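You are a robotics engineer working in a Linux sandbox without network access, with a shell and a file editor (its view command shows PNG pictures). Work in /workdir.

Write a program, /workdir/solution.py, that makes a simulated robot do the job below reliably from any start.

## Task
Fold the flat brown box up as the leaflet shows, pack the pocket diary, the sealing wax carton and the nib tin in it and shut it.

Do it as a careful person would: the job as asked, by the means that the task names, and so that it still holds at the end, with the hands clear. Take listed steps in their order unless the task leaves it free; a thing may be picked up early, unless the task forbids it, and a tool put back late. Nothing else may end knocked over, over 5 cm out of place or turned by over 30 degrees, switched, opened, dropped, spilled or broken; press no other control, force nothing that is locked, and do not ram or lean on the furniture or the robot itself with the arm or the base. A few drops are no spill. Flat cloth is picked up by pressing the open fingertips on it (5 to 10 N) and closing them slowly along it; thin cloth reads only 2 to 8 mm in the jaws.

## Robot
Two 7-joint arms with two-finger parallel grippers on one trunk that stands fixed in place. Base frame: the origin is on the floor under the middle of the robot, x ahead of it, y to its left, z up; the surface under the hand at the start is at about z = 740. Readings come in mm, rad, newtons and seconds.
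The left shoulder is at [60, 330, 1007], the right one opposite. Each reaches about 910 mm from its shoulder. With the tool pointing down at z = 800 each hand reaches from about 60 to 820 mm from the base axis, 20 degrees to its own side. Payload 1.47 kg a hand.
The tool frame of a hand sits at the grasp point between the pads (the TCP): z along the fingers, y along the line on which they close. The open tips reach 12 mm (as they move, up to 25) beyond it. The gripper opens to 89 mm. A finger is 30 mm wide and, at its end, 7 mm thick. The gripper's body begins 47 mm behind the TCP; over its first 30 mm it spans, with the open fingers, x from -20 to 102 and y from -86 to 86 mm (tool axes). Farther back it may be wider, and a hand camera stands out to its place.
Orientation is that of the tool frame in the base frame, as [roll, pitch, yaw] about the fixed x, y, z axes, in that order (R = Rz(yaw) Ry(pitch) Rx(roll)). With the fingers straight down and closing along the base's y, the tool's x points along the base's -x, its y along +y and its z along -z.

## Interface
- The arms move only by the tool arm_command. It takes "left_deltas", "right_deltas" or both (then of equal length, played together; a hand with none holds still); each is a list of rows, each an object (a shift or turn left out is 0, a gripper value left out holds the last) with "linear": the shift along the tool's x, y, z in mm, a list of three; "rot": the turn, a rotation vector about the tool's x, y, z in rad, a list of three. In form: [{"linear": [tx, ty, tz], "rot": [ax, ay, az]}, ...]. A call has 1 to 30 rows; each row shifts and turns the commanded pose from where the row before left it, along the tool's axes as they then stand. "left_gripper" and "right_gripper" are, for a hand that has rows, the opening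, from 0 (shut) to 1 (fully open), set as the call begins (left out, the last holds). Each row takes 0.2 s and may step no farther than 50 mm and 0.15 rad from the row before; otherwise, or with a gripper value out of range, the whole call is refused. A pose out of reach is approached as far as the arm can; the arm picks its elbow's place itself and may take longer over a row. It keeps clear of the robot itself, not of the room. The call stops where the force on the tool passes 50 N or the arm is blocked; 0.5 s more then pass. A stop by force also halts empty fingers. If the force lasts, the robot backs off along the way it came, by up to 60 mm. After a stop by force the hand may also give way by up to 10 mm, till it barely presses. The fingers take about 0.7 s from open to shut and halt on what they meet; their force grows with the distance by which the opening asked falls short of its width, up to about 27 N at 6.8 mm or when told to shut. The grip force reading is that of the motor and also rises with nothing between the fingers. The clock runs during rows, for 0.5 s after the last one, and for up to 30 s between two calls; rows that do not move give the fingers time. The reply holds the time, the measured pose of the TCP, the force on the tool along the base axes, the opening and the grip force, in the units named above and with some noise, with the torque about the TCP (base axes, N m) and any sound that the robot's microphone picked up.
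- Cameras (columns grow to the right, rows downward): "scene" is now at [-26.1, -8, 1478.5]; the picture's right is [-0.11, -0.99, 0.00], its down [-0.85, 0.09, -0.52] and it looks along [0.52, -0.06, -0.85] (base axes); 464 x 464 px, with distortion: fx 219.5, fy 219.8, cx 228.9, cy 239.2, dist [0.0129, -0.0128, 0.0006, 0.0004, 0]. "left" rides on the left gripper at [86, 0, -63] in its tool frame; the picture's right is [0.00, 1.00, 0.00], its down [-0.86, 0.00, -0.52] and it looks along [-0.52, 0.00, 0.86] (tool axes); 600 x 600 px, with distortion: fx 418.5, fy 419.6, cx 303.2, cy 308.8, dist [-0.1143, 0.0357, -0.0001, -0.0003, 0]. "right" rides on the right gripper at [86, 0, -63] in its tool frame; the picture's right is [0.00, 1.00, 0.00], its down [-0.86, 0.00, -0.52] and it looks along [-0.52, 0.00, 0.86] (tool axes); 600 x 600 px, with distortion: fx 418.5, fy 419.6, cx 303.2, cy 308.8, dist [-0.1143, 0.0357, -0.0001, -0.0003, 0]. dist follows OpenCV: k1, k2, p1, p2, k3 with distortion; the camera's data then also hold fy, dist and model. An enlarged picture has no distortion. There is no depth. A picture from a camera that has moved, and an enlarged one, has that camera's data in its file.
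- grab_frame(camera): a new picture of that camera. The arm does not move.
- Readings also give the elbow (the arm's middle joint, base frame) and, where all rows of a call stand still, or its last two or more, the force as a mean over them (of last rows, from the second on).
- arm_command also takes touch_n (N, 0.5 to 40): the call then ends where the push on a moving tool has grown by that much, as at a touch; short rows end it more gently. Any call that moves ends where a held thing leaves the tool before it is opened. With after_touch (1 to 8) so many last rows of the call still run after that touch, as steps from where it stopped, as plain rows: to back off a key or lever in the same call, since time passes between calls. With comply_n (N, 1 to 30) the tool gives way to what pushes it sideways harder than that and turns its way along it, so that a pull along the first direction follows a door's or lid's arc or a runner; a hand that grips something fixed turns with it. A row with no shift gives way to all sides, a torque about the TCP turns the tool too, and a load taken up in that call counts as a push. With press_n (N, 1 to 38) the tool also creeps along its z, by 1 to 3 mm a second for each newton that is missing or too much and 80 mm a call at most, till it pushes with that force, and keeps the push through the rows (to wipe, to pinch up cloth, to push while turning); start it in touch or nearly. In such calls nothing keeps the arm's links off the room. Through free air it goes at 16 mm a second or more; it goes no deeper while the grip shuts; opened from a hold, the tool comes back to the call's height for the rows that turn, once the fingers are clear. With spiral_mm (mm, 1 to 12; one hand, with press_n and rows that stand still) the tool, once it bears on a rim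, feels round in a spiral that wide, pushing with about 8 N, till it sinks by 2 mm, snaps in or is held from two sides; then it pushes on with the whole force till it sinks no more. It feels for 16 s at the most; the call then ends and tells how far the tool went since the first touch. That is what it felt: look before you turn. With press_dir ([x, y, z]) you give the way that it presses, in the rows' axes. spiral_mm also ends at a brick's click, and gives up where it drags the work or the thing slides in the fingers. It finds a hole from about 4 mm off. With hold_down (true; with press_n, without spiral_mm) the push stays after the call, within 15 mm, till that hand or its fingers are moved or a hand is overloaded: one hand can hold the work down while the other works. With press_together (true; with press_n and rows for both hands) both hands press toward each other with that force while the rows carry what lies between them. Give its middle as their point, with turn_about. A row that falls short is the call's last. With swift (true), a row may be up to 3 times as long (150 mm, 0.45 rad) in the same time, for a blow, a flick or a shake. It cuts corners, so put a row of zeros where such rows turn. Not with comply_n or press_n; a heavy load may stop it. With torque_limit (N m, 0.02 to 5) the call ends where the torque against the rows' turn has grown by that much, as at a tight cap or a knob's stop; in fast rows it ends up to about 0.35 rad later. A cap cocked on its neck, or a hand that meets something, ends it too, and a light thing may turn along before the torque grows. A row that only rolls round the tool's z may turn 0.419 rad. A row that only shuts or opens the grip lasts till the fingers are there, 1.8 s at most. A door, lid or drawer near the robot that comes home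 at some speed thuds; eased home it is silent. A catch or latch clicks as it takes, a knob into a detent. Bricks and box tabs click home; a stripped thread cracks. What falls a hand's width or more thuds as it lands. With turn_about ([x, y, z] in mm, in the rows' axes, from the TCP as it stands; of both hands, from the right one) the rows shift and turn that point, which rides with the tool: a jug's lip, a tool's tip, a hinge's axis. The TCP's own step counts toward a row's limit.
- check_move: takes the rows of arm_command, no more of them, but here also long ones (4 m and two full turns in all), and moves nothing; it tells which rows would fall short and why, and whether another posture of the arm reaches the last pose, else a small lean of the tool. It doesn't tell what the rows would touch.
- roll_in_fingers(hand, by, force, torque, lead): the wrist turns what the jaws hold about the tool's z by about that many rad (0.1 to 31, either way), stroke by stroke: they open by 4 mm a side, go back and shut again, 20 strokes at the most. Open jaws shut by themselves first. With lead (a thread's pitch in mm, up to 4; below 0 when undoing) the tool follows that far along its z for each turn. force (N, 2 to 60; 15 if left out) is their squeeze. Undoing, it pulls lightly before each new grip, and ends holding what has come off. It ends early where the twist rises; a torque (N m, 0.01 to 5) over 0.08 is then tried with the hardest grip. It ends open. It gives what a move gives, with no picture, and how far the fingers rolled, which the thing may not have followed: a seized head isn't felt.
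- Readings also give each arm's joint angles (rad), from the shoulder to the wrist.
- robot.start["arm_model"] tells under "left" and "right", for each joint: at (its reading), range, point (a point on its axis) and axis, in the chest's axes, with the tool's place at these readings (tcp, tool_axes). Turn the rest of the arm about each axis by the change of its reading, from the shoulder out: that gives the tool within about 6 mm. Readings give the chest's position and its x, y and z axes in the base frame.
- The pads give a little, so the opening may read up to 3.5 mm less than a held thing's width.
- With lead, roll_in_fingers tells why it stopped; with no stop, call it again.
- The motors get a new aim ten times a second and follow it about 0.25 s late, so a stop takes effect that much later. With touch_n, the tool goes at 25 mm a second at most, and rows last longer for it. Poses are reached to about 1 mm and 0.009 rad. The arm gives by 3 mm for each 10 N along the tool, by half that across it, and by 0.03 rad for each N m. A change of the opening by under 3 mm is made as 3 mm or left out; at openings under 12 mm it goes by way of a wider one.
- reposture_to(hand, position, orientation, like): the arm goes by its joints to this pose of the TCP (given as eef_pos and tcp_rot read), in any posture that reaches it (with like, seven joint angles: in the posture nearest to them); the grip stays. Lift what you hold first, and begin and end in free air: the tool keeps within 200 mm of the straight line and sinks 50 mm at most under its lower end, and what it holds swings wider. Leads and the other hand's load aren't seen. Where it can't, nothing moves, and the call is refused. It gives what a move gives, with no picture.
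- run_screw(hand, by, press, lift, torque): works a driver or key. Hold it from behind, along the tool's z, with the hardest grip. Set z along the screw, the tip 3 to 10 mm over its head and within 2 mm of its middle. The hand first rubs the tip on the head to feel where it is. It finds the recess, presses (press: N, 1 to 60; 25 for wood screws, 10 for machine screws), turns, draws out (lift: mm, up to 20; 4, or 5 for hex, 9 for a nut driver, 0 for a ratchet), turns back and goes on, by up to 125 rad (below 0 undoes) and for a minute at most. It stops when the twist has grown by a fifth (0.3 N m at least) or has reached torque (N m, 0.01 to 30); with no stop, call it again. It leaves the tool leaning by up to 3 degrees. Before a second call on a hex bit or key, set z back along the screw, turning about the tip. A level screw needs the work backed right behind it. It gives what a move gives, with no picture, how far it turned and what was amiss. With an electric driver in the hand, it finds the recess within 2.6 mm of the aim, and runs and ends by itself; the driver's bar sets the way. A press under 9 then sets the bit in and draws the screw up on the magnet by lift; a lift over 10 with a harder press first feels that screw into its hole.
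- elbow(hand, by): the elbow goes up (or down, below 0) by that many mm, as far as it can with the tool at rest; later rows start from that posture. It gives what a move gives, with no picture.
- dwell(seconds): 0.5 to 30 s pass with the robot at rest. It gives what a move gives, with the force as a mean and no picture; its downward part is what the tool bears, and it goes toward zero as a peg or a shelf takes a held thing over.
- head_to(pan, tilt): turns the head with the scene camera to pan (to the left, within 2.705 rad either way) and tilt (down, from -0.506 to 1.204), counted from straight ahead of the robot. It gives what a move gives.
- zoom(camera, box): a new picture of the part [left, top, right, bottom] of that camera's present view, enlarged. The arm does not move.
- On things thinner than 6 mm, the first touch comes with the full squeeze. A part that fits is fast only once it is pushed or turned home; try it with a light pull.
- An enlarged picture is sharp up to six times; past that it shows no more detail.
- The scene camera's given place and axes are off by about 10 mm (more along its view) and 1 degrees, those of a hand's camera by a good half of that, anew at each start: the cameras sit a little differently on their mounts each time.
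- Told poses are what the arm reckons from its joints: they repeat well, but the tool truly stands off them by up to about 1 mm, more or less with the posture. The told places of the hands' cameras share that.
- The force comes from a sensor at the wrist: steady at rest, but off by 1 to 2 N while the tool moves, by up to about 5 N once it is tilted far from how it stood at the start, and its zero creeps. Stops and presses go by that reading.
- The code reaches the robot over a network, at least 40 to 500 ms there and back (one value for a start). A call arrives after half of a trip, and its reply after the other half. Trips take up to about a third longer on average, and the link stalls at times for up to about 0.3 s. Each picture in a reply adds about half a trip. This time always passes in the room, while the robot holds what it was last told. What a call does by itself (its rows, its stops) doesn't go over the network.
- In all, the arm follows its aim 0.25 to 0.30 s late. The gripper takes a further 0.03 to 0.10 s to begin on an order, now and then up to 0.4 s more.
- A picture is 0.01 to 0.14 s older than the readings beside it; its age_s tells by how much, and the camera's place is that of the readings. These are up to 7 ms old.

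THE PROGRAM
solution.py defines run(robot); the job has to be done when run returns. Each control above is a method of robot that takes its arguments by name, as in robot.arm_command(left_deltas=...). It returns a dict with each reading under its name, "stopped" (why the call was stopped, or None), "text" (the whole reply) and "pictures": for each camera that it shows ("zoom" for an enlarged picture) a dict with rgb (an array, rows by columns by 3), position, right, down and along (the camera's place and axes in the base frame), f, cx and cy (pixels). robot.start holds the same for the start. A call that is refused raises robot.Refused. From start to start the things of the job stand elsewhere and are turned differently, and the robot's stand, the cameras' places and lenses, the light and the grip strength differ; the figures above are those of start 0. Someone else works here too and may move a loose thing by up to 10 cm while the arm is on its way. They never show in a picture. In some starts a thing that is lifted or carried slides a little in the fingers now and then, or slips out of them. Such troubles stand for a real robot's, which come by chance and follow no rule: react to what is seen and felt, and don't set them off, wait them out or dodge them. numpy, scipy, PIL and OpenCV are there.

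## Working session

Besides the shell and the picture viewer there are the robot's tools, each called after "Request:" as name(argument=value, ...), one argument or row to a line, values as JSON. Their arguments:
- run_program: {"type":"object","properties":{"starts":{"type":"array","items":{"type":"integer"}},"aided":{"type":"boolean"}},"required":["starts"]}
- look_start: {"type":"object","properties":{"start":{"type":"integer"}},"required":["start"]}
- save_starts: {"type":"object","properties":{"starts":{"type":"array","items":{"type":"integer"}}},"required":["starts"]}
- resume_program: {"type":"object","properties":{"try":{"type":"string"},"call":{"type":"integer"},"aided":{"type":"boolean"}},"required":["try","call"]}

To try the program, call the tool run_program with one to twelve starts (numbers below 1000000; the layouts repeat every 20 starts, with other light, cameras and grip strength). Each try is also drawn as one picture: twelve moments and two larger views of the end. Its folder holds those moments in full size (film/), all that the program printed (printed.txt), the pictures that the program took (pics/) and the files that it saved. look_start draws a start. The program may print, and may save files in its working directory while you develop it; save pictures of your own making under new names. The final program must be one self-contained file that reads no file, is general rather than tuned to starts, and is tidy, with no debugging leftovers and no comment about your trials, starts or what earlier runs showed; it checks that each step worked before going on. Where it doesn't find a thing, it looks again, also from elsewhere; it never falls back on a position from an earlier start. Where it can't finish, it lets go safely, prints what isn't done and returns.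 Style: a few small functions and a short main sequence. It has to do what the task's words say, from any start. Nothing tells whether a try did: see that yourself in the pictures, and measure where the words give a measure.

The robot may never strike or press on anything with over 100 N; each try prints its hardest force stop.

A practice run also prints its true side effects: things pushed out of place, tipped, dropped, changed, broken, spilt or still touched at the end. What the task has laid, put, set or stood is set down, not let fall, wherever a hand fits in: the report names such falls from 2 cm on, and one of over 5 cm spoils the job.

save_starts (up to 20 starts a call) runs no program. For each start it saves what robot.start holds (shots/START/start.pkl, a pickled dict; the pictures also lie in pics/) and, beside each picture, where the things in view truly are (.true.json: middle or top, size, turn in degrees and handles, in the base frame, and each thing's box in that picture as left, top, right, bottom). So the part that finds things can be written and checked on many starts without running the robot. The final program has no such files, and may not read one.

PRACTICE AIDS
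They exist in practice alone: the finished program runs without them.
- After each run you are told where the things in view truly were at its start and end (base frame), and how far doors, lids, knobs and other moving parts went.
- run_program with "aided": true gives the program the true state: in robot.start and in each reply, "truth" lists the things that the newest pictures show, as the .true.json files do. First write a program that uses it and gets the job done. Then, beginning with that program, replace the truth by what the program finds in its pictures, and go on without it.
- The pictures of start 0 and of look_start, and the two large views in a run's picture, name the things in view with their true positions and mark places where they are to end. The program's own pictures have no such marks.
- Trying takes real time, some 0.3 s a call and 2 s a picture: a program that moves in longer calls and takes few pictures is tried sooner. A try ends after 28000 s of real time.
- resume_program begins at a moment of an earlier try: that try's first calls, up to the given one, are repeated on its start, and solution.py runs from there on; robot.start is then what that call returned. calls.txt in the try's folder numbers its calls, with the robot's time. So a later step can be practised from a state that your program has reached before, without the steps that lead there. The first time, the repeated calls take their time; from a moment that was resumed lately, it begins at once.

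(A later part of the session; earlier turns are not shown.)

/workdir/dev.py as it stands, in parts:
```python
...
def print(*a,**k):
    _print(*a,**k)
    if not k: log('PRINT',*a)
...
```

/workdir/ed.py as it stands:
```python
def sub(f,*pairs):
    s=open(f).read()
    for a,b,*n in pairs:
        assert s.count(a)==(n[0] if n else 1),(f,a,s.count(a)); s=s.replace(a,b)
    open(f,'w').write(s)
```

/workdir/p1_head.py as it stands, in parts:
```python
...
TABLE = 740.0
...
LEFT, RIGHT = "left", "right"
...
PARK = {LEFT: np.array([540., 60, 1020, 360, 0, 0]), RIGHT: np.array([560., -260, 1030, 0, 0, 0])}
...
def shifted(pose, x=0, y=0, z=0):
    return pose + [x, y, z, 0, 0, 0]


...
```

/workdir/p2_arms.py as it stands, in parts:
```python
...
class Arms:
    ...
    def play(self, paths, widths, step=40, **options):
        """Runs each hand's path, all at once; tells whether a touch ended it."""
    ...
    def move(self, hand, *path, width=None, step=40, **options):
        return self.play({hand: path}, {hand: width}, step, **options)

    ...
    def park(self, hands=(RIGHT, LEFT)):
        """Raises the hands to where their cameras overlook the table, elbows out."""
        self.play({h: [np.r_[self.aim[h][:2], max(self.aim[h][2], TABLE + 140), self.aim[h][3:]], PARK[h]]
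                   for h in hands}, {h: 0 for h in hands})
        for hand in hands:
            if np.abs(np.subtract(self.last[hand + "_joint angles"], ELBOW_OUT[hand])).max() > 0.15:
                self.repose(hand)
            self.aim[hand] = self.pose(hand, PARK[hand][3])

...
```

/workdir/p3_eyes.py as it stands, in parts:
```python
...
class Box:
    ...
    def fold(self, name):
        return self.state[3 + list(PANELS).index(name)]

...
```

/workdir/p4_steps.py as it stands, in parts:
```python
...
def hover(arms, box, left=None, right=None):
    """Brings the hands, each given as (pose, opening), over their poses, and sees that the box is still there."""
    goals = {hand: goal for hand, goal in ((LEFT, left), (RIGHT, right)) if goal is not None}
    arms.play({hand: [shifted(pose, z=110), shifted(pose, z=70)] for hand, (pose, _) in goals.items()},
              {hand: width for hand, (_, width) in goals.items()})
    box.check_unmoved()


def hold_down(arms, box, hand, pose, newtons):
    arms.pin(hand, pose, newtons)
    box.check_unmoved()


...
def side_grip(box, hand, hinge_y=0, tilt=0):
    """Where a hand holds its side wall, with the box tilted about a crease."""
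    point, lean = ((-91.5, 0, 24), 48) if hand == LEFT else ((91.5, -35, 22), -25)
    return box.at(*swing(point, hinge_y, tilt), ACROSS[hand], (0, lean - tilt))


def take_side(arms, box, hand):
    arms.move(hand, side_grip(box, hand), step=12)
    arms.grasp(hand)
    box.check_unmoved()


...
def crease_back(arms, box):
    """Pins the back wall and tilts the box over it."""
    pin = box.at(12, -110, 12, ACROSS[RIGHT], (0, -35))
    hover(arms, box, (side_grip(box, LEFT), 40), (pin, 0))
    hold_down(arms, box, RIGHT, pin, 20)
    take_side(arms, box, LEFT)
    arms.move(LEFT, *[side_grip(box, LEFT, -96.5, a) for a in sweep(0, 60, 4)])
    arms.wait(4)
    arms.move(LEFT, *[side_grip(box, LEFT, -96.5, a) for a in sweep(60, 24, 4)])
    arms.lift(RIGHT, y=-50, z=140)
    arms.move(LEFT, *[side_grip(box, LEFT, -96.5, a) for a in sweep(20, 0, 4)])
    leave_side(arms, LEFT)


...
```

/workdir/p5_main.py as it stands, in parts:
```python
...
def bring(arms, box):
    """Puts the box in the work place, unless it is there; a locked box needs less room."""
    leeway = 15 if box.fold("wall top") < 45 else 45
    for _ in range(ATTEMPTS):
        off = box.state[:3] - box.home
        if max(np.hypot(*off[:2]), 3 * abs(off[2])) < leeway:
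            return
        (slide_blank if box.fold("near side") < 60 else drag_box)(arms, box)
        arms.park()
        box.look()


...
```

```bash
cd /workdir && cat > /tmp/pl.py <<'E'
import re,glob,sys,numpy as np
P={"pocket diary":(78,52,(-26,-48)),"sealing wax carton":(90,30,(-22,50)),"nib tin":(56,36,(40,3))}
for f in sorted(sum([glob.glob(f'runs/{a}_*/log.txt') for a in sys.argv[1:]],[])):
    out=f.split('/')[1]+':'; st=None; last=None
    for l in open(f):
        m=re.match(r'LOOK c\d+ t\d+ \[([^\]]*)\]',l)
        if m:
            st=np.array(m.group(1).split(),float)
            if last:
                n,p=last; a=np.radians(st[2]); R=np.array([[np.cos(a),np.sin(a)],[-np.sin(a),np.cos(a)]]); loc=R@(p[:2]-st[:2]); d=(p[2]-st[2]+90)%180-90
                out+=f' {n[:3]} {np.round(loc-P[n][2]).astype(int)} {d:.0f}°'; last=None
        m=re.match(r'  spot c\d+ (.*?) \[[^\]]*\] \[([^\]]*)\]',l)
        if m: last=(m.group(1),np.array(m.group(2).split(),float))
    print(out)
E
python3 /tmp/pl.py 041 042; grep -h -o "stopped:.*" runs/04[12]*/log.txt | sed 's/[0-9.]\+/N/g' | sort | uniq -c; grep -h "pack:" runs/042_start6/log.txt
```

```text
041_start21: poc [-11   4] 0° sea [-1 -1] 0° nib [ 81 324] -14° nib [ 6 -6] -1°
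041_start23: poc [-8  3] 0° sea [-1 -1] -0° nib [10 -8] -2°
041_start25: poc [-6 -1] 0° sea [-1 -3] 0° nib [ 8 -7] -1°
041_start27: poc [-7  0] 0° sea [-1 -3] 0° nib [ 8 -7] 0°
041_start30: poc [-9  2] -0° sea [-1 -4] -0° nib [ 7 -7] -0°
041_start33: poc [-11   4] 0° sea [-3 -2] -0° nib [ 8 -5] 0°
041_start34: poc [-6  1] 0° sea [-1 -1] -1° nib [ 8 -7] 2°
041_start38:
042_start22: poc [3 0] 0° sea [3 0] 1° nib [5 0] 0°
042_start24: poc [0 1] 1° sea [3 0] 1° nib [-1  0] 1°
042_start28: poc [1 2] 0° sea [5 2] 0° nib [ 2 -1] 0°
042_start29: poc [-3  0] -1° sea [0 1] -1° nib [-1 -2] -1°
042_start31: poc [ 0 -3] -0° sea [ 0 -1] -0° nib [-1 -2] -0°
042_start32:
042_start35: poc [-2  2] -0° sea [2 3] -0° nib [0 1] -1°
042_start36: poc [-1  1] 0° sea [1 0] -0° nib [0 1] 2°
042_start38: poc [5 0] 0° sea [3 2] -1° nib [3 3] -1°
042_start6: poc [2 1] 0° sea [2 1] 0° nib [3 0] 0°
  pack:822 R[ 147.5 -269.5  290.2]F[-0.2 -0.3  1. ]w0.0
  pack:824 L[-20.9 424.9  68.9]F[ 0.2  0.1 -0.4]w69.9
  pack:825 L[-20.9 425.7   8.8]F[ 0.1  0.4 -0.1]w69.9
  pack:829 L[-21.2 425.7   8.9]F[0.  0.4 0. ]w52.1
  pack:832 L[-26.  -47.7  58. ]F[ 0.1  0.3 -0.9]w52.1
  pack:834 L[-25.9 -48.1   7.4]F[-0.2 -0.3 -0.2]w52.1
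  pack:835 L[-25.6 -47.7   7.2]F[-0.  -0.1 -0.5]w61.9
  pack:836 L[-26.2 -47.7  76.9]F[ 0.2  0.4 -0.6]w61.9
  pack:822 R[ 147.2 -271.7  290. ]F[-0.2 -0.3  1.2]w0.0
  pack:824 L[ 27.  479.1  65.9]F[ 0.5  0.2 -0.2]w48.3
  pack:825 L[ 28.7 479.6   6.3]F[-0.1  0.4 -0.3]w48.3
  pack:829 L[ 28.6 479.2   6.5]F[ 0.1  0.4 -0.3]w29.2
  pack:832 L[-20.4  49.4  56.8]F[ 0.   0.2 -0.9]w29.2
  pack:834 L[-20.5  49.    5.6]F[0.  0.2 0. ]w29.2
  pack:835 L[-20.5  49.    5.6]F[ 0.   0.3 -0.1]w40.3
  pack:836 L[-21.9  49.4  77.6]F[ 0.1  0.2 -0.5]w40.3
  pack:822 R[ 147.4 -269.9  290.1]F[-0.4  0.1  1.4]w0.0
  pack:824 L[ 73.5 529.7  67.6]F[ 0.3  0.2 -0.4]w53.5
  pack:825 L[ 73.4 529.9   7.2]F[ 0.   0.3 -0.1]w53.5
  pack:829 L[ 73.5 530.2   7.4]F[ 0.1  0.4 -0.2]w35.9
  pack:832 L[39.7  2.9 57.4]F[ 0.1  0.2 -0.7]w35.9
  pack:834 L[40.1  1.7  6.2]F[0.1 0.3 0. ]w35.9
  pack:835 L[39.3  1.8  6.5]F[ 0.3  0.6 -0.2]w46.0
  pack:836 L[39.6  3.  77.3]F[ 0.2  0.2 -0.6]w46.0
```

```bash
cd /workdir && python3 - <<'E'
from ed import sub
sub('p2_arms.py',('''        self.play({h: [np.r_[self.aim[h][:2], max(self.aim[h][2], TABLE + 140), self.aim[h][3:]], PARK[h]]
                   for h in hands}, {h: 0 for h in hands})
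        for hand in hands:
''','''        self.play({hand: [shifted(self.aim[hand], z=max(TABLE + 140 - self.aim[hand][2], 0))] for hand in hands}, {})
        with suppress(Trouble):     # what a straight move leaves undone, the change of posture makes up for
            self.play({hand: [PARK[hand]] for hand in hands}, {hand: 0 for hand in hands})
        for hand in hands:
'''))
sub('p4_steps.py',('''    """Where a hand holds its side wall, with the box tilted about a crease."""
    point, lean = ((-91.5, 0, 24), 48) if hand == LEFT else ((91.5, -35, 22), -25)
''','''    """Where a hand holds its side wall. To tilt the box about a crease, the wrist starts out leaning the other way."""
    point, lean = ((-91.5, 0, 24), 48 if hinge_y else 32) if hand == LEFT else ((91.5, -35, 22), -25)
'''),
('''def take_side(arms, box, hand):
    arms.move(hand, side_grip(box, hand), step=12)
''','''def take_side(arms, box, hand, hinge_y=0):
    arms.move(hand, side_grip(box, hand, hinge_y), step=12)
'''),
('''    hover(arms, box, (side_grip(box, LEFT), 40), (pin, 0))
    hold_down(arms, box, RIGHT, pin, 20)
    take_side(arms, box, LEFT)
''','''    hover(arms, box, (side_grip(box, LEFT, -96.5), 40), (pin, 0))
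    hold_down(arms, box, RIGHT, pin, 20)
    take_side(arms, box, LEFT, -96.5)
'''))
sub('p5_main.py',('''    """Puts the box in the work place, unless it is there; a locked box needs less room."""
    leeway = 15 if box.fold("wall top") < 45 else 45
''','''    """Puts the box in the work place, unless it is there; the further it is folded, the less room it needs."""
    leeway = 45 if box.fold("wall top") > 45 else 22 if box.fold("near side") > 8 else 15
'''))
E
./mk && python3 mock.py && tail -3 /tmp/mock/log.txt | cut -c1-200
```

```text
The box is folded, packed and shut.
313 calls 693.1999999999994
  park:190 R[157.2 -80.  290. ]F[0. 0. 0.]w0.0 L[127.  239.2 280. ]F[0. 0. 0.]w0.0
LOOK c503 t693 [ 402.  -172.8   -1.1] err[-2.  -0.8 -0.1] B=89/90 L=89/91 Fl=87/89
PRINT The box is folded, packed and shut.
```

Request:
run_program(
  starts=[32,40,41,43,44,45,46,47,49,57,59,60],
  aided=true,
)

```text
start 32: the program ran to its end; ended at 688 s after 400 calls; force stops 0; side effects: none; picture: runs/044_start32/film.png
truly, at the start (base frame, mm): flat brown box middle [509.0, -94.0, 741.0], turned -160.0 degrees; pocket diary middle [447.0, 205.0, 752.0], turned 144.0 degrees; flat brown box inside top [509.0, -96.0, 743.0], turned -160.0 degrees; sealing wax carton middle [491.0, 266.0, 752.0], turned 144.0 degrees; nib tin middle [531.0, 321.0, 752.0], turned 144.0 degrees; flat brown box right side middle [402.0, -133.0, 741.0], turned to 0.0 degrees (shut 90.0, open 0.0); flat brown box front wall middle [468.0, 17.0, 741.0], turned to -0.0 degrees (shut 90.0, open 0.0); flat brown box right front ear middle [361.0, -20.0, 741.0], turned to -0.0 degrees (shut 90.0, open 0.0); flat brown box right back ear middle [443.0, -243.0, 741.0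], turned to 0.0 degrees (shut 90.0, open 0.0); flat brown box back wall middle [550.0, -205.0, 741.0], turned to -0.0 degrees (shut 90.0, open 0.0); flat brown box wall top middle [459.0, 40.0, 741.0], turned to 0.0 degrees (shut 90.0, open 0.0); flat brown box inner wall middle [450.0, 63.0, 741.0], turned to 0.0 degrees (shut 90.0, open 0.0); flat brown box left side middle [615.0, -55.0, 741.0], turned to 0.0 degrees (shut 90.0, open 0.0); flat brown box left front ear middle [573.0, 58.0, 741.0], turned to -0.0 degrees (shut 90.0, open 0.0); flat brown box left back ear middle [655.0, -165.0, 741.0], turned to 0.0 degrees (shut 90.0, open 0.0); order tray middle [489.0, 263.0, 745.0], turned 144.0 degrees
truly, at the end (base frame, mm): flat brown box middle [463.0, -149.0, 741.0], turned -175.0 degrees; pocket diary middle [447.0, 205.0, 752.0], turned 144.0 degrees; flat brown box inside top [463.0, -151.0, 743.0], turned -175.0 degrees; sealing wax carton middle [491.0, 266.0, 752.0], turned 144.0 degrees; nib tin middle [531.0, 321.0, 752.0], turned 144.0 degrees; flat brown box left lid wing middle [586.0, -347.0, 817.0], turned to 1.3 degrees (shut 90.0, open 0.0); flat brown box lid flap middle [491.0, -437.0, 885.0], turned to -1.0 degrees (shut 90.0, open 0.0); flat brown box lid middle [483.0, -355.0, 815.0], turned to 22.1 degrees (shut 90.0, open 0.0); flat brown box left back ear middle [541.0, -241.0, 764.0], turned to 75.6 degrees (shut 90.0, open 0.0); flat brown box wall top middle [454.0, -56.0, 786.0], turned to 73.4 degrees (shut 90.0, open 0.0); flat brown box left front ear middle [519.0, -50.0, 764.0], turned to 89.9 degrees (shut 90.0, open 0.0); flat brown box left side middle [555.0, -140.0, 763.0], turned to 88.1 degrees (shut 90.0, open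 0.0); flat brown box front wall middle [454.0, -53.0, 763.0], turned to 89.6 degrees (shut 90.0, open 0.0); flat brown box inner wall middle [455.0, -60.0, 765.0], turned to 105.3 degrees (shut 90.0, open 0.0); flat brown box right lid wing middle [380.0, -367.0, 817.0], turned to 1.3 degrees (shut 90.0, open 0.0); flat brown box back wall middle [474.0, -266.0, 748.0], turned to 18.5 degrees (shut 90.0, open 0.0)
truly, parts that move: flat brown box right side turns from 90 (shut) to 0 (open) degrees: 0 at the start, 0 to 138.7 on the way, 90 at the end; flat brown box front wall turns from 90 (shut) to 0 (open) degrees: -0 at the start, -0 to 91.3 on the way, 89.6 at the end; flat brown box right front ear turns from 90 (shut) to 0 (open) degrees: -0 at the start, -9 to 148.5 on the way, 89.6 at the end; flat brown box right back ear turns from 90 (shut) to 0 (open) degrees: 0 at the start, -9 to 148 on the way, 82.3 at the end; flat brown box back wall turns from 90 (shut) to 0 (open) degrees: -0 at the start, -2.3 to 49.7 on the way, 18.5 at the end; flat brown box wall top turns from 90 (shut) to 0 (open) degrees: 0 at the start, 0 to 98 on the way, 73.4 at the end; flat brown box inner wall turns from 90 (shut) to 0 (open) degrees: 0 at the start, 0 to 108.9 on the way, 105.3 at the end; flat brown box left side turns from 90 (shut) to 0 (open) degrees: 0 at the start, 0 to 140.7 on the way, 88.1 at the end
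Letting go and looking again: the right jaws read 0.0 mm, not 1 to 6
Letting go and looking again: the right jaws read 0.0 mm, not 1 to 6
Letting go and looking again: the right jaws read 0.0 mm, not 1 to 6
Stopped: 4 attempts failed. Not done: raise the back wall; crease the lid's wings and flap; fold the lid's wings in; pack the pocket diary; pack the sealing wax carton; pack the nib tin; shut the lid.

start 40: the program ran to its end; ended at 1063 s after 558 calls; force stops 0; side effects: none; picture: runs/044_start40/film.png
truly, at the start (base frame, mm): flat brown box middle [409.0, -195.0, 741.0], turned 173.0 degrees; pocket diary middle [463.0, 251.0, 752.0], turned -21.0 degrees; flat brown box inside top [409.0, -197.0, 743.0], turned 173.0 degrees; sealing wax carton middle [436.0, 181.0, 752.0], turned -21.0 degrees; nib tin middle [411.0, 117.0, 752.0], turned -21.0 degrees; order tray middle [437.0, 184.0, 745.0], turned -21.0 degrees; flat brown box front wall middle [424.0, -78.0, 741.0], turned to -0.0 degrees (shut 90.0, open 0.0); flat brown box wall top middle [428.0, -53.0, 741.0], turned to 0.0 degrees (shut 90.0, open 0.0); flat brown box left side middle [522.0, -210.0, 741.0], turned to 0.0 degrees (shut 90.0, open 0.0); flat brown box left front ear middle [537.0, -90.0, 741.0], turned to -0.0 degrees (shut 90.0, open 0.0); flat brown box inner wall middle [431.0, -29.0, 741.0], turned to 0.0 degrees (shut 90.0, open 0.0); flat brown box right side middle [297.0, -181.0, 741.0], turned to 0.0 degrees (shut 90.0, open 0.0); flat brown box right front ear middle [313.0, -62.0, 741.0], turned to -0.0 degrees (shut 90.0, open 0.0); flat brown box back wall middle [394.0, -313.0, 741.0], turned to -0.0 degrees (shut 90.0, open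 0.0); flat brown box left back ear middle [506.0, -326.0, 741.0], turned to 0.0 degrees (shut 90.0, open 0.0); flat brown box right back ear middle [282.0, -298.0, 741.0], turned to 0.0 degrees (shut 90.0, open 0.0)
truly, at the end (base frame, mm): flat brown box middle [389.0, -172.0, 741.0], turned 179.0 degrees; flat brown box inside top [389.0, -174.0, 743.0], turned 179.0 degrees; leaflet middle [736.0, -281.0, 873.0], turned -82.0 degrees; flat brown box left lid wing middle [475.0, -177.0, 767.0], turned to 93.3 degrees (shut 90.0, open 0.0); flat brown box left side middle [481.0, -173.0, 763.0], turned to 89.1 degrees (shut 90.0, open 0.0); flat brown box lid middle [389.0, -179.0, 784.0], turned to 92.8 degrees (shut 90.0, open 0.0); flat brown box wall top middle [390.0, -79.0, 785.0], turned to 89.3 degrees (shut 90.0, open 0.0); flat brown box back wall middle [388.0, -270.0, 763.0], turned to 87.6 degrees (shut 90.0, open 0.0); order tray middle [437.0, 184.0, 745.0], turned -21.0 degrees; flat brown box front wall middle [391.0, -76.0, 763.0], turned to 89.3 degrees (shut 90.0, open 0.0); flat brown box lid flap middle [390.0, -87.0, 766.0], turned to 86.8 degrees (shut 90.0, open 0.0); flat brown box inner wall middle [390.0, -83.0, 763.0], turned to 89.7 degrees (shut 90.0, open 0.0); green cloth middle [673.0, 250.0, 761.0], its own corners [[708.0, 166.0, 763.0], [581.0, 206.0, 743.0], [641.0, 226.0, 783.0], [766.0, 237.0, 741.0]], 30% lying open; flat brown box right lid wing middle [303.0, -175.0, 767.0], turned to 91.8 degrees (shut 90.0, open 0.0); flat brown box right side middle [298.0, -171.0, 763.0], turned to 89.7 degrees (shut 90.0, open 0.0)
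truly, parts that move: flat brown box front wall turns from 90 (shut) to 0 (open) degrees: -0 at the start, -0 to 91.3 on the way, 89.3 at the end; flat brown box wall top turns from 90 (shut) to 0 (open) degrees: 0 at the start, 0 to 97.6 on the way, 89.3 at the end; flat brown box left side turns from 90 (shut) to 0 (open) degrees: 0 at the start, 0 to 139.5 on the way, 89.1 at the end; flat brown box left front ear turns from 90 (shut) to 0 (open) degrees: -0 at the start, -10.7 to 142.9 on the way, 89.5 at the end; flat brown box inner wall turns from 90 (shut) to 0 (open) degrees: 0 at the start, 0 to 107.9 on the way, 89.7 at the end; flat brown box right side turns from 90 (shut) to 0 (open) degrees: 0 at the start, 0 to 141.3 on the way, 89.7 at the end; flat brown box right front ear turns from 90 (shut) to 0 (open) degrees: -0 at the start, -14.6 to 141.3 on the way, 89.5 at the end; flat brown box back wall turns from 90 (shut) to 0 (open) degrees: -0 at the start, -2.4 to 90.6 on the way, 87.6 at the end
Letting go and looking again: the rolled front wall is 0.0 mm thick
The box is folded, packed and shut.

start 41: the program ran to its end; ended at 698 s after 419 calls; force stops 2, the hardest at 68 N; side effects: none; picture: runs/044_start41/film.png
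truly, at the start (base frame, mm): flat brown box middle [455.0, -169.0, 741.0], turned -174.0 degrees; pocket diary middle [539.0, 317.0, 752.0], turned -10.0 degrees; flat brown box inside top [455.0, -171.0, 743.0], turned -174.0 degrees; sealing wax carton middle [526.0, 243.0, 752.0], turned -10.0 degrees; nib tin middle [513.0, 175.0, 752.0], turned -10.0 degrees; order tray middle [526.0, 246.0, 745.0], turned -10.0 degrees; flat brown box front wall middle [442.0, -52.0, 741.0], turned to -0.0 degrees (shut 90.0, open 0.0); flat brown box wall top middle [439.0, -27.0, 741.0], turned to 0.0 degrees (shut 90.0, open 0.0); flat brown box inner wall middle [437.0, -3.0, 741.0], turned to 0.0 degrees (shut 90.0, open 0.0); flat brown box left front ear middle [554.0, -37.0, 741.0], turned to -0.0 degrees (shut 90.0, open 0.0); flat brown box left side middle [568.0, -157.0, 741.0], turned to 0.0 degrees (shut 90.0, open 0.0); flat brown box right front ear middle [330.0, -62.0, 741.0], turned to -0.0 degrees (shut 90.0, open 0.0); flat brown box right side middle [343.0, -182.0, 741.0], turned to 0.0 degrees (shut 90.0, open 0.0); flat brown box back wall middle [468.0, -287.0, 741.0], turned to -0.0 degrees (shut 90.0, open 0.0); flat brown box left back ear middle [580.0, -274.0, 741.0], turned to 0.0 degrees (shut 90.0, open 0.0); flat brown box right back ear middle [356.0, -299.0, 741.0], turned to 0.0 degrees (shut 90.0, open 0.0)
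truly, at the end (base frame, mm): flat brown box middle [393.0, -135.0, 741.0], turned -175.0 degrees; pocket diary middle [539.0, 317.0, 752.0], turned -10.0 degrees; flat brown box inside top [394.0, -136.0, 743.0], turned -175.0 degrees; sealing wax carton middle [526.0, 243.0, 752.0], turned -10.0 degrees; nib tin middle [513.0, 175.0, 752.0], turned -10.0 degrees; flat brown box left lid wing middle [516.0, -352.0, 781.0], turned to -1.5 degrees (shut 90.0, open 0.0); flat brown box left back ear middle [470.0, -228.0, 764.0], turned to 75.7 degrees (shut 90.0, open 0.0); flat brown box left front ear middle [450.0, -36.0, 764.0], turned to 89.9 degrees (shut 90.0, open 0.0); leaflet middle [777.0, -272.0, 873.0], turned -106.0 degrees; flat brown box wall top middle [386.0, -42.0, 786.0], turned to 73.8 degrees (shut 90.0, open 0.0); flat brown box lid middle [412.0, -358.0, 780.0], turned to 17.9 degrees (shut 90.0, open 0.0); flat brown box left side middle [485.0, -127.0, 763.0], turned to 88.1 degrees (shut 90.0, open 0.0); flat brown box front wall middle [385.0, -38.0, 763.0], turned to 89.6 degrees (shut 90.0, open 0.0); flat brown box inner wall middle [386.0, -45.0, 765.0], turned to 104.9 degrees (shut 90.0, open 0.0); flat brown box lid flap middle [421.0, -458.0, 821.0], turned to -1.3 degrees (shut 90.0, open 0.0); flat brown box back wall middle [403.0, -252.0, 743.0], turned to 4.5 degrees (shut 90.0, open 0.0)
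truly, parts that move: flat brown box front wall turns from 90 (shut) to 0 (open) degrees: -0 at the start, -0 to 91.3 on the way, 89.6 at the end; flat brown box wall top turns from 90 (shut) to 0 (open) degrees: 0 at the start, 0 to 98.1 on the way, 73.8 at the end; flat brown box inner wall turns from 90 (shut) to 0 (open) degrees: 0 at the start, 0 to 109.5 on the way, 104.9 at the end; flat brown box left front ear turns from 90 (shut) to 0 (open) degrees: -0 at the start, -14.2 to 144.3 on the way, 89.9 at the end; flat brown box left side turns from 90 (shut) to 0 (open) degrees: 0 at the start, 0 to 141.1 on the way, 88.1 at the end; flat brown box right front ear turns from 90 (shut) to 0 (open) degrees: -0 at the start, -6.6 to 150.4 on the way, 89.6 at the end; flat brown box right side turns from 90 (shut) to 0 (open) degrees: 0 at the start, 0 to 137.5 on the way, 90.1 at the end; flat brown box back wall turns from 90 (shut) to 0 (open) degrees: -0 at the start, -2.3 to 57.2 on the way, 4.5 at the end
Letting go and looking again: the right jaws read 0.0 mm, not 1 to 6
Letting go and looking again: the right jaws read 0.0 mm, not 1 to 6
Letting go and looking again: stopped in row 2 (right hand): the force on the tool passed its limit at 66 N (the readings are from after the stop); the commanded pose is now the measured one
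Letting go and looking again: stopped in row 14 (right hand): the force on the tool passed its limit at 68 N (the readings are from after the stop); the commanded pose is now the measured one
Stopped: 4 attempts failed. Not done: crease the lid's wings and flap; fold the lid's wings in; pack the pocket diary; pack the sealing wax carton; pack the nib tin; shut the lid.

start 43: the program ran to its end; ended at 984 s after 517 calls; force stops 0; side effects: none; picture: runs/044_start43/film.png
truly, at the start (base frame, mm): flat brown box middle [510.0, -171.0, 741.0], turned 169.0 degrees; pocket diary middle [501.0, 263.0, 752.0], turned 14.0 degrees; flat brown box inside top [510.0, -173.0, 743.0], turned 169.0 degrees; sealing wax carton middle [520.0, 191.0, 752.0], turned 14.0 degrees; nib tin middle [537.0, 124.0, 752.0], turned 14.0 degrees; flat brown box right side middle [399.0, -150.0, 741.0], turned to 0.0 degrees (shut 90.0, open 0.0); order tray middle [519.0, 193.0, 745.0], turned 14.0 degrees; flat brown box right front ear middle [421.0, -32.0, 741.0], turned to -0.0 degrees (shut 90.0, open 0.0); flat brown box right back ear middle [377.0, -266.0, 741.0], turned to 0.0 degrees (shut 90.0, open 0.0); flat brown box front wall middle [532.0, -55.0, 741.0], turned to -0.0 degrees (shut 90.0, open 0.0); flat brown box wall top middle [536.0, -30.0, 741.0], turned to 0.0 degrees (shut 90.0, open 0.0); flat brown box inner wall middle [541.0, -6.0, 741.0], turned to 0.0 degrees (shut 90.0, open 0.0); flat brown box back wall middle [488.0, -287.0, 741.0], turned to -0.0 degrees (shut 90.0, open 0.0); flat brown box left side middle [621.0, -192.0, 741.0], turned to 0.0 degrees (shut 90.0, open 0.0); flat brown box right lid wing middle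 [365.0, -382.0, 741.0], turned to 0.0 degrees (shut 90.0, open 0.0); flat brown box left front ear middle [643.0, -74.0, 741.0], turned to -0.0 degrees (shut 90.0, open 0.0)
truly, at the end (base frame, mm): flat brown box middle [441.0, -154.0, 741.0], turned 178.0 degrees; flat brown box inside top [441.0, -156.0, 743.0], turned 178.0 degrees; flat brown box wall top middle [444.0, -61.0, 785.0], turned to 87.5 degrees (shut 90.0, open 0.0); flat brown box left lid wing middle [527.0, -161.0, 768.0], turned to 94.0 degrees (shut 90.0, open 0.0); flat brown box left side middle [533.0, -157.0, 763.0], turned to 89.0 degrees (shut 90.0, open 0.0); flat brown box lid middle [441.0, -161.0, 784.0], turned to 92.2 degrees (shut 90.0, open 0.0); flat brown box back wall middle [438.0, -252.0, 763.0], turned to 87.8 degrees (shut 90.0, open 0.0); flat brown box front wall middle [444.0, -58.0, 763.0], turned to 89.3 degrees (shut 90.0, open 0.0); flat brown box lid flap middle [444.0, -69.0, 767.0], turned to 87.4 degrees (shut 90.0, open 0.0); flat brown box inner wall middle [444.0, -65.0, 764.0], turned to 91.6 degrees (shut 90.0, open 0.0); order tray middle [519.0, 193.0, 745.0], turned 14.0 degrees; leaflet middle [794.0, -136.0, 873.0], turned -91.0 degrees; flat brown box right lid wing middle [355.0, -155.0, 768.0], turned to 92.8 degrees (shut 90.0, open 0.0); flat brown box right side middle [350.0, -151.0, 763.0], turned to 89.5 degrees (shut 90.0, open 0.0); green cloth middle [723.0, 250.0, 761.0], its own corners [[758.0, 166.0, 763.0], [631.0, 206.0, 743.0], [691.0, 226.0, 783.0], [816.0, 237.0, 741.0]], 30% lying open
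truly, parts that move: flat brown box right side turns from 90 (shut) to 0 (open) degrees: 0 at the start, 0 to 139.2 on the way, 89.5 at the end; flat brown box right front ear turns from 90 (shut) to 0 (open) degrees: -0 at the start, -10.2 to 140.2 on the way, 89.5 at the end; flat brown box right back ear turns from 90 (shut) to 0 (open) degrees: 0 at the start, -10.1 to 144.9 on the way, 89.4 at the end; flat brown box front wall turns from 90 (shut) to 0 (open) degrees: -0 at the start, -0 to 91.3 on the way, 89.3 at the end; flat brown box wall top turns from 90 (shut) to 0 (open) degrees: 0 at the start, 0 to 97.7 on the way, 87.5 at the end; flat brown box inner wall turns from 90 (shut) to 0 (open) degrees: 0 at the start, 0 to 109.1 on the way, 91.6 at the end; flat brown box back wall turns from 90 (shut) to 0 (open) degrees: -0 at the start, -2.2 to 90.6 on the way, 87.8 at the end; flat brown box left side turns from 90 (shut) to 0 (open) degrees: 0 at the start, 0 to 142 on the way, 89 at the end
The box is folded, packed and shut.

start 44: the program ran to its end; ended at 974 s after 565 calls; force stops 4, the hardest at 59 N; side effects: none; picture: runs/044_start44/film.png
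truly, at the start (base frame, mm): flat brown box middle [446.0, -184.0, 741.0], turned 167.0 degrees; pocket diary middle [428.0, 164.0, 752.0], turned 158.0 degrees; flat brown box inside top [446.0, -186.0, 743.0], turned 167.0 degrees; sealing wax carton middle [456.0, 234.0, 752.0], turned 158.0 degrees; nib tin middle [482.0, 298.0, 752.0], turned 158.0 degrees; order tray middle [455.0, 231.0, 745.0], turned 158.0 degrees; green cloth middle [673.0, 300.0, 761.0], its own corners [[708.0, 216.0, 763.0], [581.0, 256.0, 743.0], [641.0, 276.0, 783.0], [766.0, 287.0, 741.0]], 30% lying open; flat brown box right side middle [336.0, -159.0, 741.0], turned to 0.0 degrees (shut 90.0, open 0.0); flat brown box front wall middle [473.0, -69.0, 741.0], turned to -0.0 degrees (shut 90.0, open 0.0); flat brown box back wall middle [419.0, -300.0, 741.0], turned to -0.0 degrees (shut 90.0, open 0.0); flat brown box left side middle [556.0, -210.0, 741.0], turned to 0.0 degrees (shut 90.0, open 0.0); flat brown box wall top middle [479.0, -45.0, 741.0], turned to 0.0 degrees (shut 90.0, open 0.0); flat brown box right back ear middle [309.0, -273.0, 741.0], turned to 0.0 degrees (shut 90.0, open 0.0); flat brown box right front ear middle [363.0, -42.0, 741.0], turned to -0.0 degrees (shut 90.0, open 0.0); flat brown box inner wall middle [484.0, -21.0, 741.0], turned to 0.0 degrees (shut 90.0, open 0.0); flat brown box left back ear middle [529.0, -325.0, 741.0], turned to 0.0 degrees (shut 90.0, open 0.0)
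truly, at the end (base frame, mm): flat brown box middle [426.0, -135.0, 741.0], turned -176.0 degrees; pocket diary middle [407.0, -182.0, 751.0], turned 180.0 degrees; flat brown box inside top [426.0, -136.0, 743.0], turned -176.0 degrees; sealing wax carton middle [400.0, -90.0, 751.0], turned -176.0 degrees; nib tin middle [467.0, -132.0, 751.0], turned -175.0 degrees; flat brown box lid flap middle [444.0, -368.0, 925.0], turned to 58.8 degrees (shut 90.0, open 0.0); flat brown box left lid wing middle [528.0, -304.0, 846.0], turned to 85.0 degrees (shut 90.0, open 0.0); flat brown box lid middle [440.0, -323.0, 834.0], turned to 31.9 degrees (shut 90.0, open 0.0); leaflet middle [731.0, -219.0, 873.0], turned -85.0 degrees; flat brown box left back ear middle [501.0, -227.0, 764.0], turned to 79.1 degrees (shut 90.0, open 0.0); flat brown box right lid wing middle [351.0, -318.0, 846.0], turned to 83.9 degrees (shut 90.0, open 0.0); flat brown box left front ear middle [484.0, -37.0, 764.0], turned to 89.6 degrees (shut 90.0, open 0.0); flat brown box wall top middle [419.0, -42.0, 785.0], turned to 77.4 degrees (shut 90.0, open 0.0); flat brown box front wall middle [419.0, -38.0, 763.0], turned to 89.5 degrees (shut 90.0, open 0.0); flat brown box inner wall middle [419.0, -45.0, 765.0], turned to 101.4 degrees (shut 90.0, open 0.0); flat brown box left side middle [518.0, -128.0, 763.0], turned to 88.4 degrees (shut 90.0, open 0.0)
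truly, parts that move: flat brown box right side turns from 90 (shut) to 0 (open) degrees: 0 at the start, 0 to 139.2 on the way, 88.5 at the end; flat brown box front wall turns from 90 (shut) to 0 (open) degrees: -0 at the start, -0 to 91.3 on the way, 89.5 at the end; flat brown box back wall turns from 90 (shut) to 0 (open) degrees: -0 at the start, -2.3 to 63.2 on the way, 61 at the end; flat brown box left side turns from 90 (shut) to 0 (open) degrees: 0 at the start, 0 to 140.9 on the way, 88.4 at the end; flat brown box wall top turns from 90 (shut) to 0 (open) degrees: 0 at the start, 0 to 97.9 on the way, 77.4 at the end; flat brown box right back ear turns from 90 (shut) to 0 (open) degrees: 0 at the start, -10 to 142 on the way, 79.4 at the end; flat brown box right front ear turns from 90 (shut) to 0 (open) degrees: -0 at the start, -10.1 to 146.7 on the way, 89.5 at the end; flat brown box inner wall turns from 90 (shut) to 0 (open) degrees: 0 at the start, 0 to 108.6 on the way, 101.4 at the end
Letting go and looking again: stopped in row 23 (right hand): the force on the tool passed its limit at 57 N (the readings are from after the stop); the commanded pose is now the measured one
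Letting go and looking again: stopped in row 22 (right hand): the force on the tool passed its limit at 59 N (the readings are from after the stop); the commanded pose is now the measured one
Letting go and looking again: stopped in row 23 (right hand): the force on the tool passed its limit at 58 N (the readings are from after the stop); the commanded pose is now the measured one
Letting go and looking again: stopped in row 23 (right hand): the force on the tool passed its limit at 56 N (the readings are from after the stop); the commanded pose is now the measured one
Stopped: 4 attempts failed. Not done: shut the lid.

start 45: the program ran to its end; ended at 45 s after 42 calls; force stops 0; side effects: none; picture: runs/044_start45/film.png
truly, at the start (base frame, mm): flat brown box middle [506.0, -188.0, 741.0], turned -175.0 degrees; pocket diary middle [370.0, 107.0, 752.0], turned -179.0 degrees; flat brown box inside top [506.0, -190.0, 743.0], turned -175.0 degrees; sealing wax carton middle [369.0, 182.0, 752.0], turned -179.0 degrees; nib tin middle [368.0, 251.0, 752.0], turned -179.0 degrees; flat brown box front wall middle [495.0, -71.0, 741.0], turned to -0.0 degrees (shut 90.0, open 0.0); flat brown box wall top middle [492.0, -46.0, 741.0], turned to 0.0 degrees (shut 90.0, open 0.0); flat brown box right front ear middle [382.0, -79.0, 741.0], turned to -0.0 degrees (shut 90.0, open 0.0); order tray middle [369.0, 179.0, 745.0], turned -179.0 degrees; flat brown box inner wall middle [490.0, -22.0, 741.0], turned to 0.0 degrees (shut 90.0, open 0.0); flat brown box right side middle [393.0, -199.0, 741.0], turned to 0.0 degrees (shut 90.0, open 0.0); flat brown box left front ear middle [607.0, -58.0, 741.0], turned to -0.0 degrees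 (shut 90.0, open 0.0); flat brown box left side middle [618.0, -178.0, 741.0], turned to 0.0 degrees (shut 90.0, open 0.0); flat brown box back wall middle [516.0, -306.0, 741.0], turned to -0.0 degrees (shut 90.0, open 0.0); flat brown box right back ear middle [404.0, -316.0, 741.0], turned to 0.0 degrees (shut 90.0, open 0.0); green cloth middle [723.0, 250.0, 761.0], its own corners [[758.0, 166.0, 763.0], [631.0, 206.0, 743.0], [691.0, 226.0, 783.0], [816.0, 237.0, 741.0]], 30% lying open
truly, at the end (base frame, mm): flat brown box middle [422.0, -174.0, 742.0], turned -177.0 degrees; pocket diary middle [370.0, 107.0, 752.0], turned -179.0 degrees; flat brown box inside top [422.0, -175.0, 743.0], turned -177.0 degrees; sealing wax carton middle [369.0, 182.0, 752.0], turned -179.0 degrees; nib tin middle [368.0, 251.0, 752.0], turned -179.0 degrees; flat brown box left back ear middle [540.0, -286.0, 742.0], turned to 0.0 degrees (shut 90.0, open 0.0); flat brown box left front ear middle [529.0, -48.0, 742.0], turned to 0.0 degrees (shut 90.0, open 0.0); flat brown box left side middle [535.0, -168.0, 742.0], turned to 0.0 degrees (shut 90.0, open 0.0); flat brown box inner wall middle [414.0, -6.0, 742.0], turned to 0.0 degrees (shut 90.0, open 0.0); leaflet middle [808.0, -235.0, 873.0], turned -77.0 degrees; flat brown box wall top middle [415.0, -31.0, 742.0], turned to 0.1 degrees (shut 90.0, open 0.0); flat brown box back wall middle [428.0, -292.0, 742.0], turned to 0.0 degrees (shut 90.0, open 0.0); flat brown box left lid wing middle [537.0, -402.0, 742.0], turned to 0.0 degrees (shut 90.0, open 0.0); flat brown box front wall middle [416.0, -55.0, 742.0], turned to -0.0 degrees (shut 90.0, open 0.0); order tray middle [369.0, 179.0, 745.0], turned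 -179.0 degrees; flat brown box lid middle [433.0, -405.0, 741.0], turned to 0.0 degrees (shut 90.0, open 0.0)
truly, parts that move: flat brown box front wall turns from 90 (shut) to 0 (open) degrees: -0 at the start, -0 to -0 on the way, -0 at the end; flat brown box wall top turns from 90 (shut) to 0 (open) degrees: 0 at the start, 0 to 0.1 on the way, 0.1 at the end; flat brown box right front ear turns from 90 (shut) to 0 (open) degrees: -0 at the start, -0 to -0 on the way, 0 at the end; flat brown box inner wall turns from 90 (shut) to 0 (open) degrees: 0 at the start, 0 to 0 on the way, 0 at the end; flat brown box right side turns from 90 (shut) to 0 (open) degrees: 0 at the start, 0 to 0 on the way, 0 at the end; flat brown box left front ear turns from 90 (shut) to 0 (open) degrees: -0 at the start, -0 to -0 on the way, 0 at the end; flat brown box left side turns from 90 (shut) to 0 (open) degrees: 0 at the start, 0 to 0 on the way, 0 at the end; flat brown box back wall turns from 90 (shut) to 0 (open) degrees: -0 at the start, -0 to -0 on the way, 0 at the end
Letting go and looking again: the box does not look as it should
Stopped: the box does not look as it should. Not done: survey the blank; crease the near side; crease the far side; raise the near side; raise the far side; fold the front ears in; fold the back ears in; crease the front wall; roll the front wall over and lock it; crease the back wall; raise the back wall; crease the lid's wings and flap; fold the lid's wings in; pack the pocket diary; pack the sealing wax carton; pack the nib tin; shut the lid.

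start 46: the program ran to its end; ended at 873 s after 520 calls; force stops 0; side effects: none; picture: runs/044_start46/film.png
truly, at the start (base frame, mm): flat brown box middle [427.0, -91.0, 741.0], turned 172.0 degrees; pocket diary middle [363.0, 265.0, 752.0], turned 140.0 degrees; flat brown box inside top [426.0, -93.0, 743.0], turned 172.0 degrees; sealing wax carton middle [411.0, 323.0, 752.0], turned 140.0 degrees; nib tin middle [455.0, 376.0, 752.0], turned 140.0 degrees; order tray middle [409.0, 320.0, 745.0], turned 140.0 degrees; green cloth middle [673.0, 400.0, 761.0], its own corners [[708.0, 316.0, 763.0], [581.0, 356.0, 743.0], [641.0, 376.0, 783.0], [766.0, 387.0, 741.0]], 30% lying open; flat brown box right side middle [315.0, -75.0, 741.0], turned to 0.0 degrees (shut 90.0, open 0.0); flat brown box front wall middle [443.0, 26.0, 741.0], turned to -0.0 degrees (shut 90.0, open 0.0); flat brown box right front ear middle [332.0, 44.0, 741.0], turned to -0.0 degrees (shut 90.0, open 0.0); flat brown box wall top middle [447.0, 51.0, 741.0], turned to 0.0 degrees (shut 90.0, open 0.0); flat brown box inner wall middle [450.0, 75.0, 741.0], turned to 0.0 degrees (shut 90.0, open 0.0); flat brown box left side middle [539.0, -107.0, 741.0], turned to 0.0 degrees (shut 90.0, open 0.0); flat brown box back wall middle [410.0, -208.0, 741.0], turned to -0.0 degrees (shut 90.0, open 0.0); flat brown box right back ear middle [298.0, -191.0, 741.0], turned to 0.0 degrees (shut 90.0, open 0.0); flat brown box left front ear middle [556.0, 12.0, 741.0], turned to -0.0 degrees (shut 90.0, open 0.0)
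truly, at the end (base frame, mm): flat brown box middle [407.0, -155.0, 741.0], turned -178.0 degrees; flat brown box inside top [407.0, -156.0, 743.0], turned -178.0 degrees; flat brown box left back ear middle [477.0, -246.0, 763.0], turned to 89.3 degrees (shut 90.0, open 0.0); flat brown box left lid wing middle [493.0, -156.0, 767.0], turned to 93.1 degrees (shut 90.0, open 0.0); flat brown box left side middle [498.0, -152.0, 763.0], turned to 89.2 degrees (shut 90.0, open 0.0); flat brown box wall top middle [404.0, -61.0, 785.0], turned to 89.6 degrees (shut 90.0, open 0.0); flat brown box lid middle [407.0, -162.0, 784.0], turned to 93.2 degrees (shut 90.0, open 0.0); leaflet middle [761.0, -129.0, 873.0], turned -78.0 degrees; flat brown box back wall middle [409.0, -252.0, 763.0], turned to 87.1 degrees (shut 90.0, open 0.0); flat brown box front wall middle [404.0, -58.0, 763.0], turned to 89.3 degrees (shut 90.0, open 0.0); flat brown box lid flap middle [404.0, -69.0, 766.0], turned to 86.3 degrees (shut 90.0, open 0.0); flat brown box inner wall middle [404.0, -65.0, 763.0], turned to 89.5 degrees (shut 90.0, open 0.0); flat brown box right lid wing middle [320.0, -161.0, 767.0], turned to 92.8 degrees (shut 90.0, open 0.0); flat brown box right side middle [315.0, -157.0, 763.0], turned to 89.7 degrees (shut 90.0, open 0.0); order tray middle [409.0, 321.0, 745.0], turned 140.0 degrees; orange club t-shirt middle [703.0, -567.0, 774.0], its own corners (two of the hem, then the upper outer ends) [[703.0, -498.0, 742.0], [703.0, -554.0, 741.0], [609.0, -594.0, 741.0], [785.0, -507.0, 745.0]], the middle of its top edge [698.0, -658.0, 742.0], 21% lying open
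truly, parts that move: flat brown box right side turns from 90 (shut) to 0 (open) degrees: 0 at the start, 0 to 138.9 on the way, 89.7 at the end; flat brown box front wall turns from 90 (shut) to 0 (open) degrees: -0 at the start, -0 to 90.8 on the way, 89.3 at the end; flat brown box right front ear turns from 90 (shut) to 0 (open) degrees: -0 at the start, -9.5 to 145.2 on the way, 89.5 at the end; flat brown box wall top turns from 90 (shut) to 0 (open) degrees: 0 at the start, 0 to 97.8 on the way, 89.6 at the end; flat brown box inner wall turns from 90 (shut) to 0 (open) degrees: 0 at the start, 0 to 109 on the way, 89.5 at the end; flat brown box left side turns from 90 (shut) to 0 (open) degrees: 0 at the start, 0 to 142.6 on the way, 89.2 at the end; flat brown box back wall turns from 90 (shut) to 0 (open) degrees: -0 at the start, -2.3 to 90.6 on the way, 87.1 at the end; flat brown box right back ear turns from 90 (shut) to 0 (open) degrees: 0 at the start, -9.5 to 145.1 on the way, 89.3 at the end
The box is folded, packed and shut.

start 47: the program ran to its end; ended at 603 s after 394 calls; force stops 1, the hardest at 66 N; side effects: none; picture: runs/044_start47/film.png
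truly, at the start (base frame, mm): flat brown box middle [433.0, -216.0, 741.0], turned 177.0 degrees; pocket diary middle [421.0, 94.0, 752.0], turned 164.0 degrees; flat brown box inside top [433.0, -217.0, 743.0], turned 177.0 degrees; sealing wax carton middle [442.0, 166.0, 752.0], turned 164.0 degrees; nib tin middle [462.0, 232.0, 752.0], turned 164.0 degrees; order tray middle [442.0, 163.0, 745.0], turned 164.0 degrees; flat brown box front wall middle [440.0, -97.0, 741.0], turned to -0.0 degrees (shut 90.0, open 0.0); flat brown box wall top middle [442.0, -73.0, 741.0], turned to 0.0 degrees (shut 90.0, open 0.0); flat brown box inner wall middle [443.0, -48.0, 741.0], turned to 0.0 degrees (shut 90.0, open 0.0); flat brown box right side middle [320.0, -209.0, 741.0], turned to 0.0 degrees (shut 90.0, open 0.0); flat brown box left side middle [546.0, -222.0, 741.0], turned to 0.0 degrees (shut 90.0, open 0.0); flat brown box right front ear middle [327.0, -89.0, 741.0], turned to -0.0 degrees (shut 90.0, open 0.0); flat brown box left front ear middle [553.0, -102.0, 741.0], turned to -0.0 degrees (shut 90.0, open 0.0); flat brown box back wall middle [426.0, -334.0, 741.0], turned to -0.0 degrees (shut 90.0, open 0.0); flat brown box right back ear middle [313.0, -326.0, 741.0], turned to 0.0 degrees (shut 90.0, open 0.0); flat brown box left back ear middle [539.0, -340.0, 741.0], turned to 0.0 degrees (shut 90.0, open 0.0)
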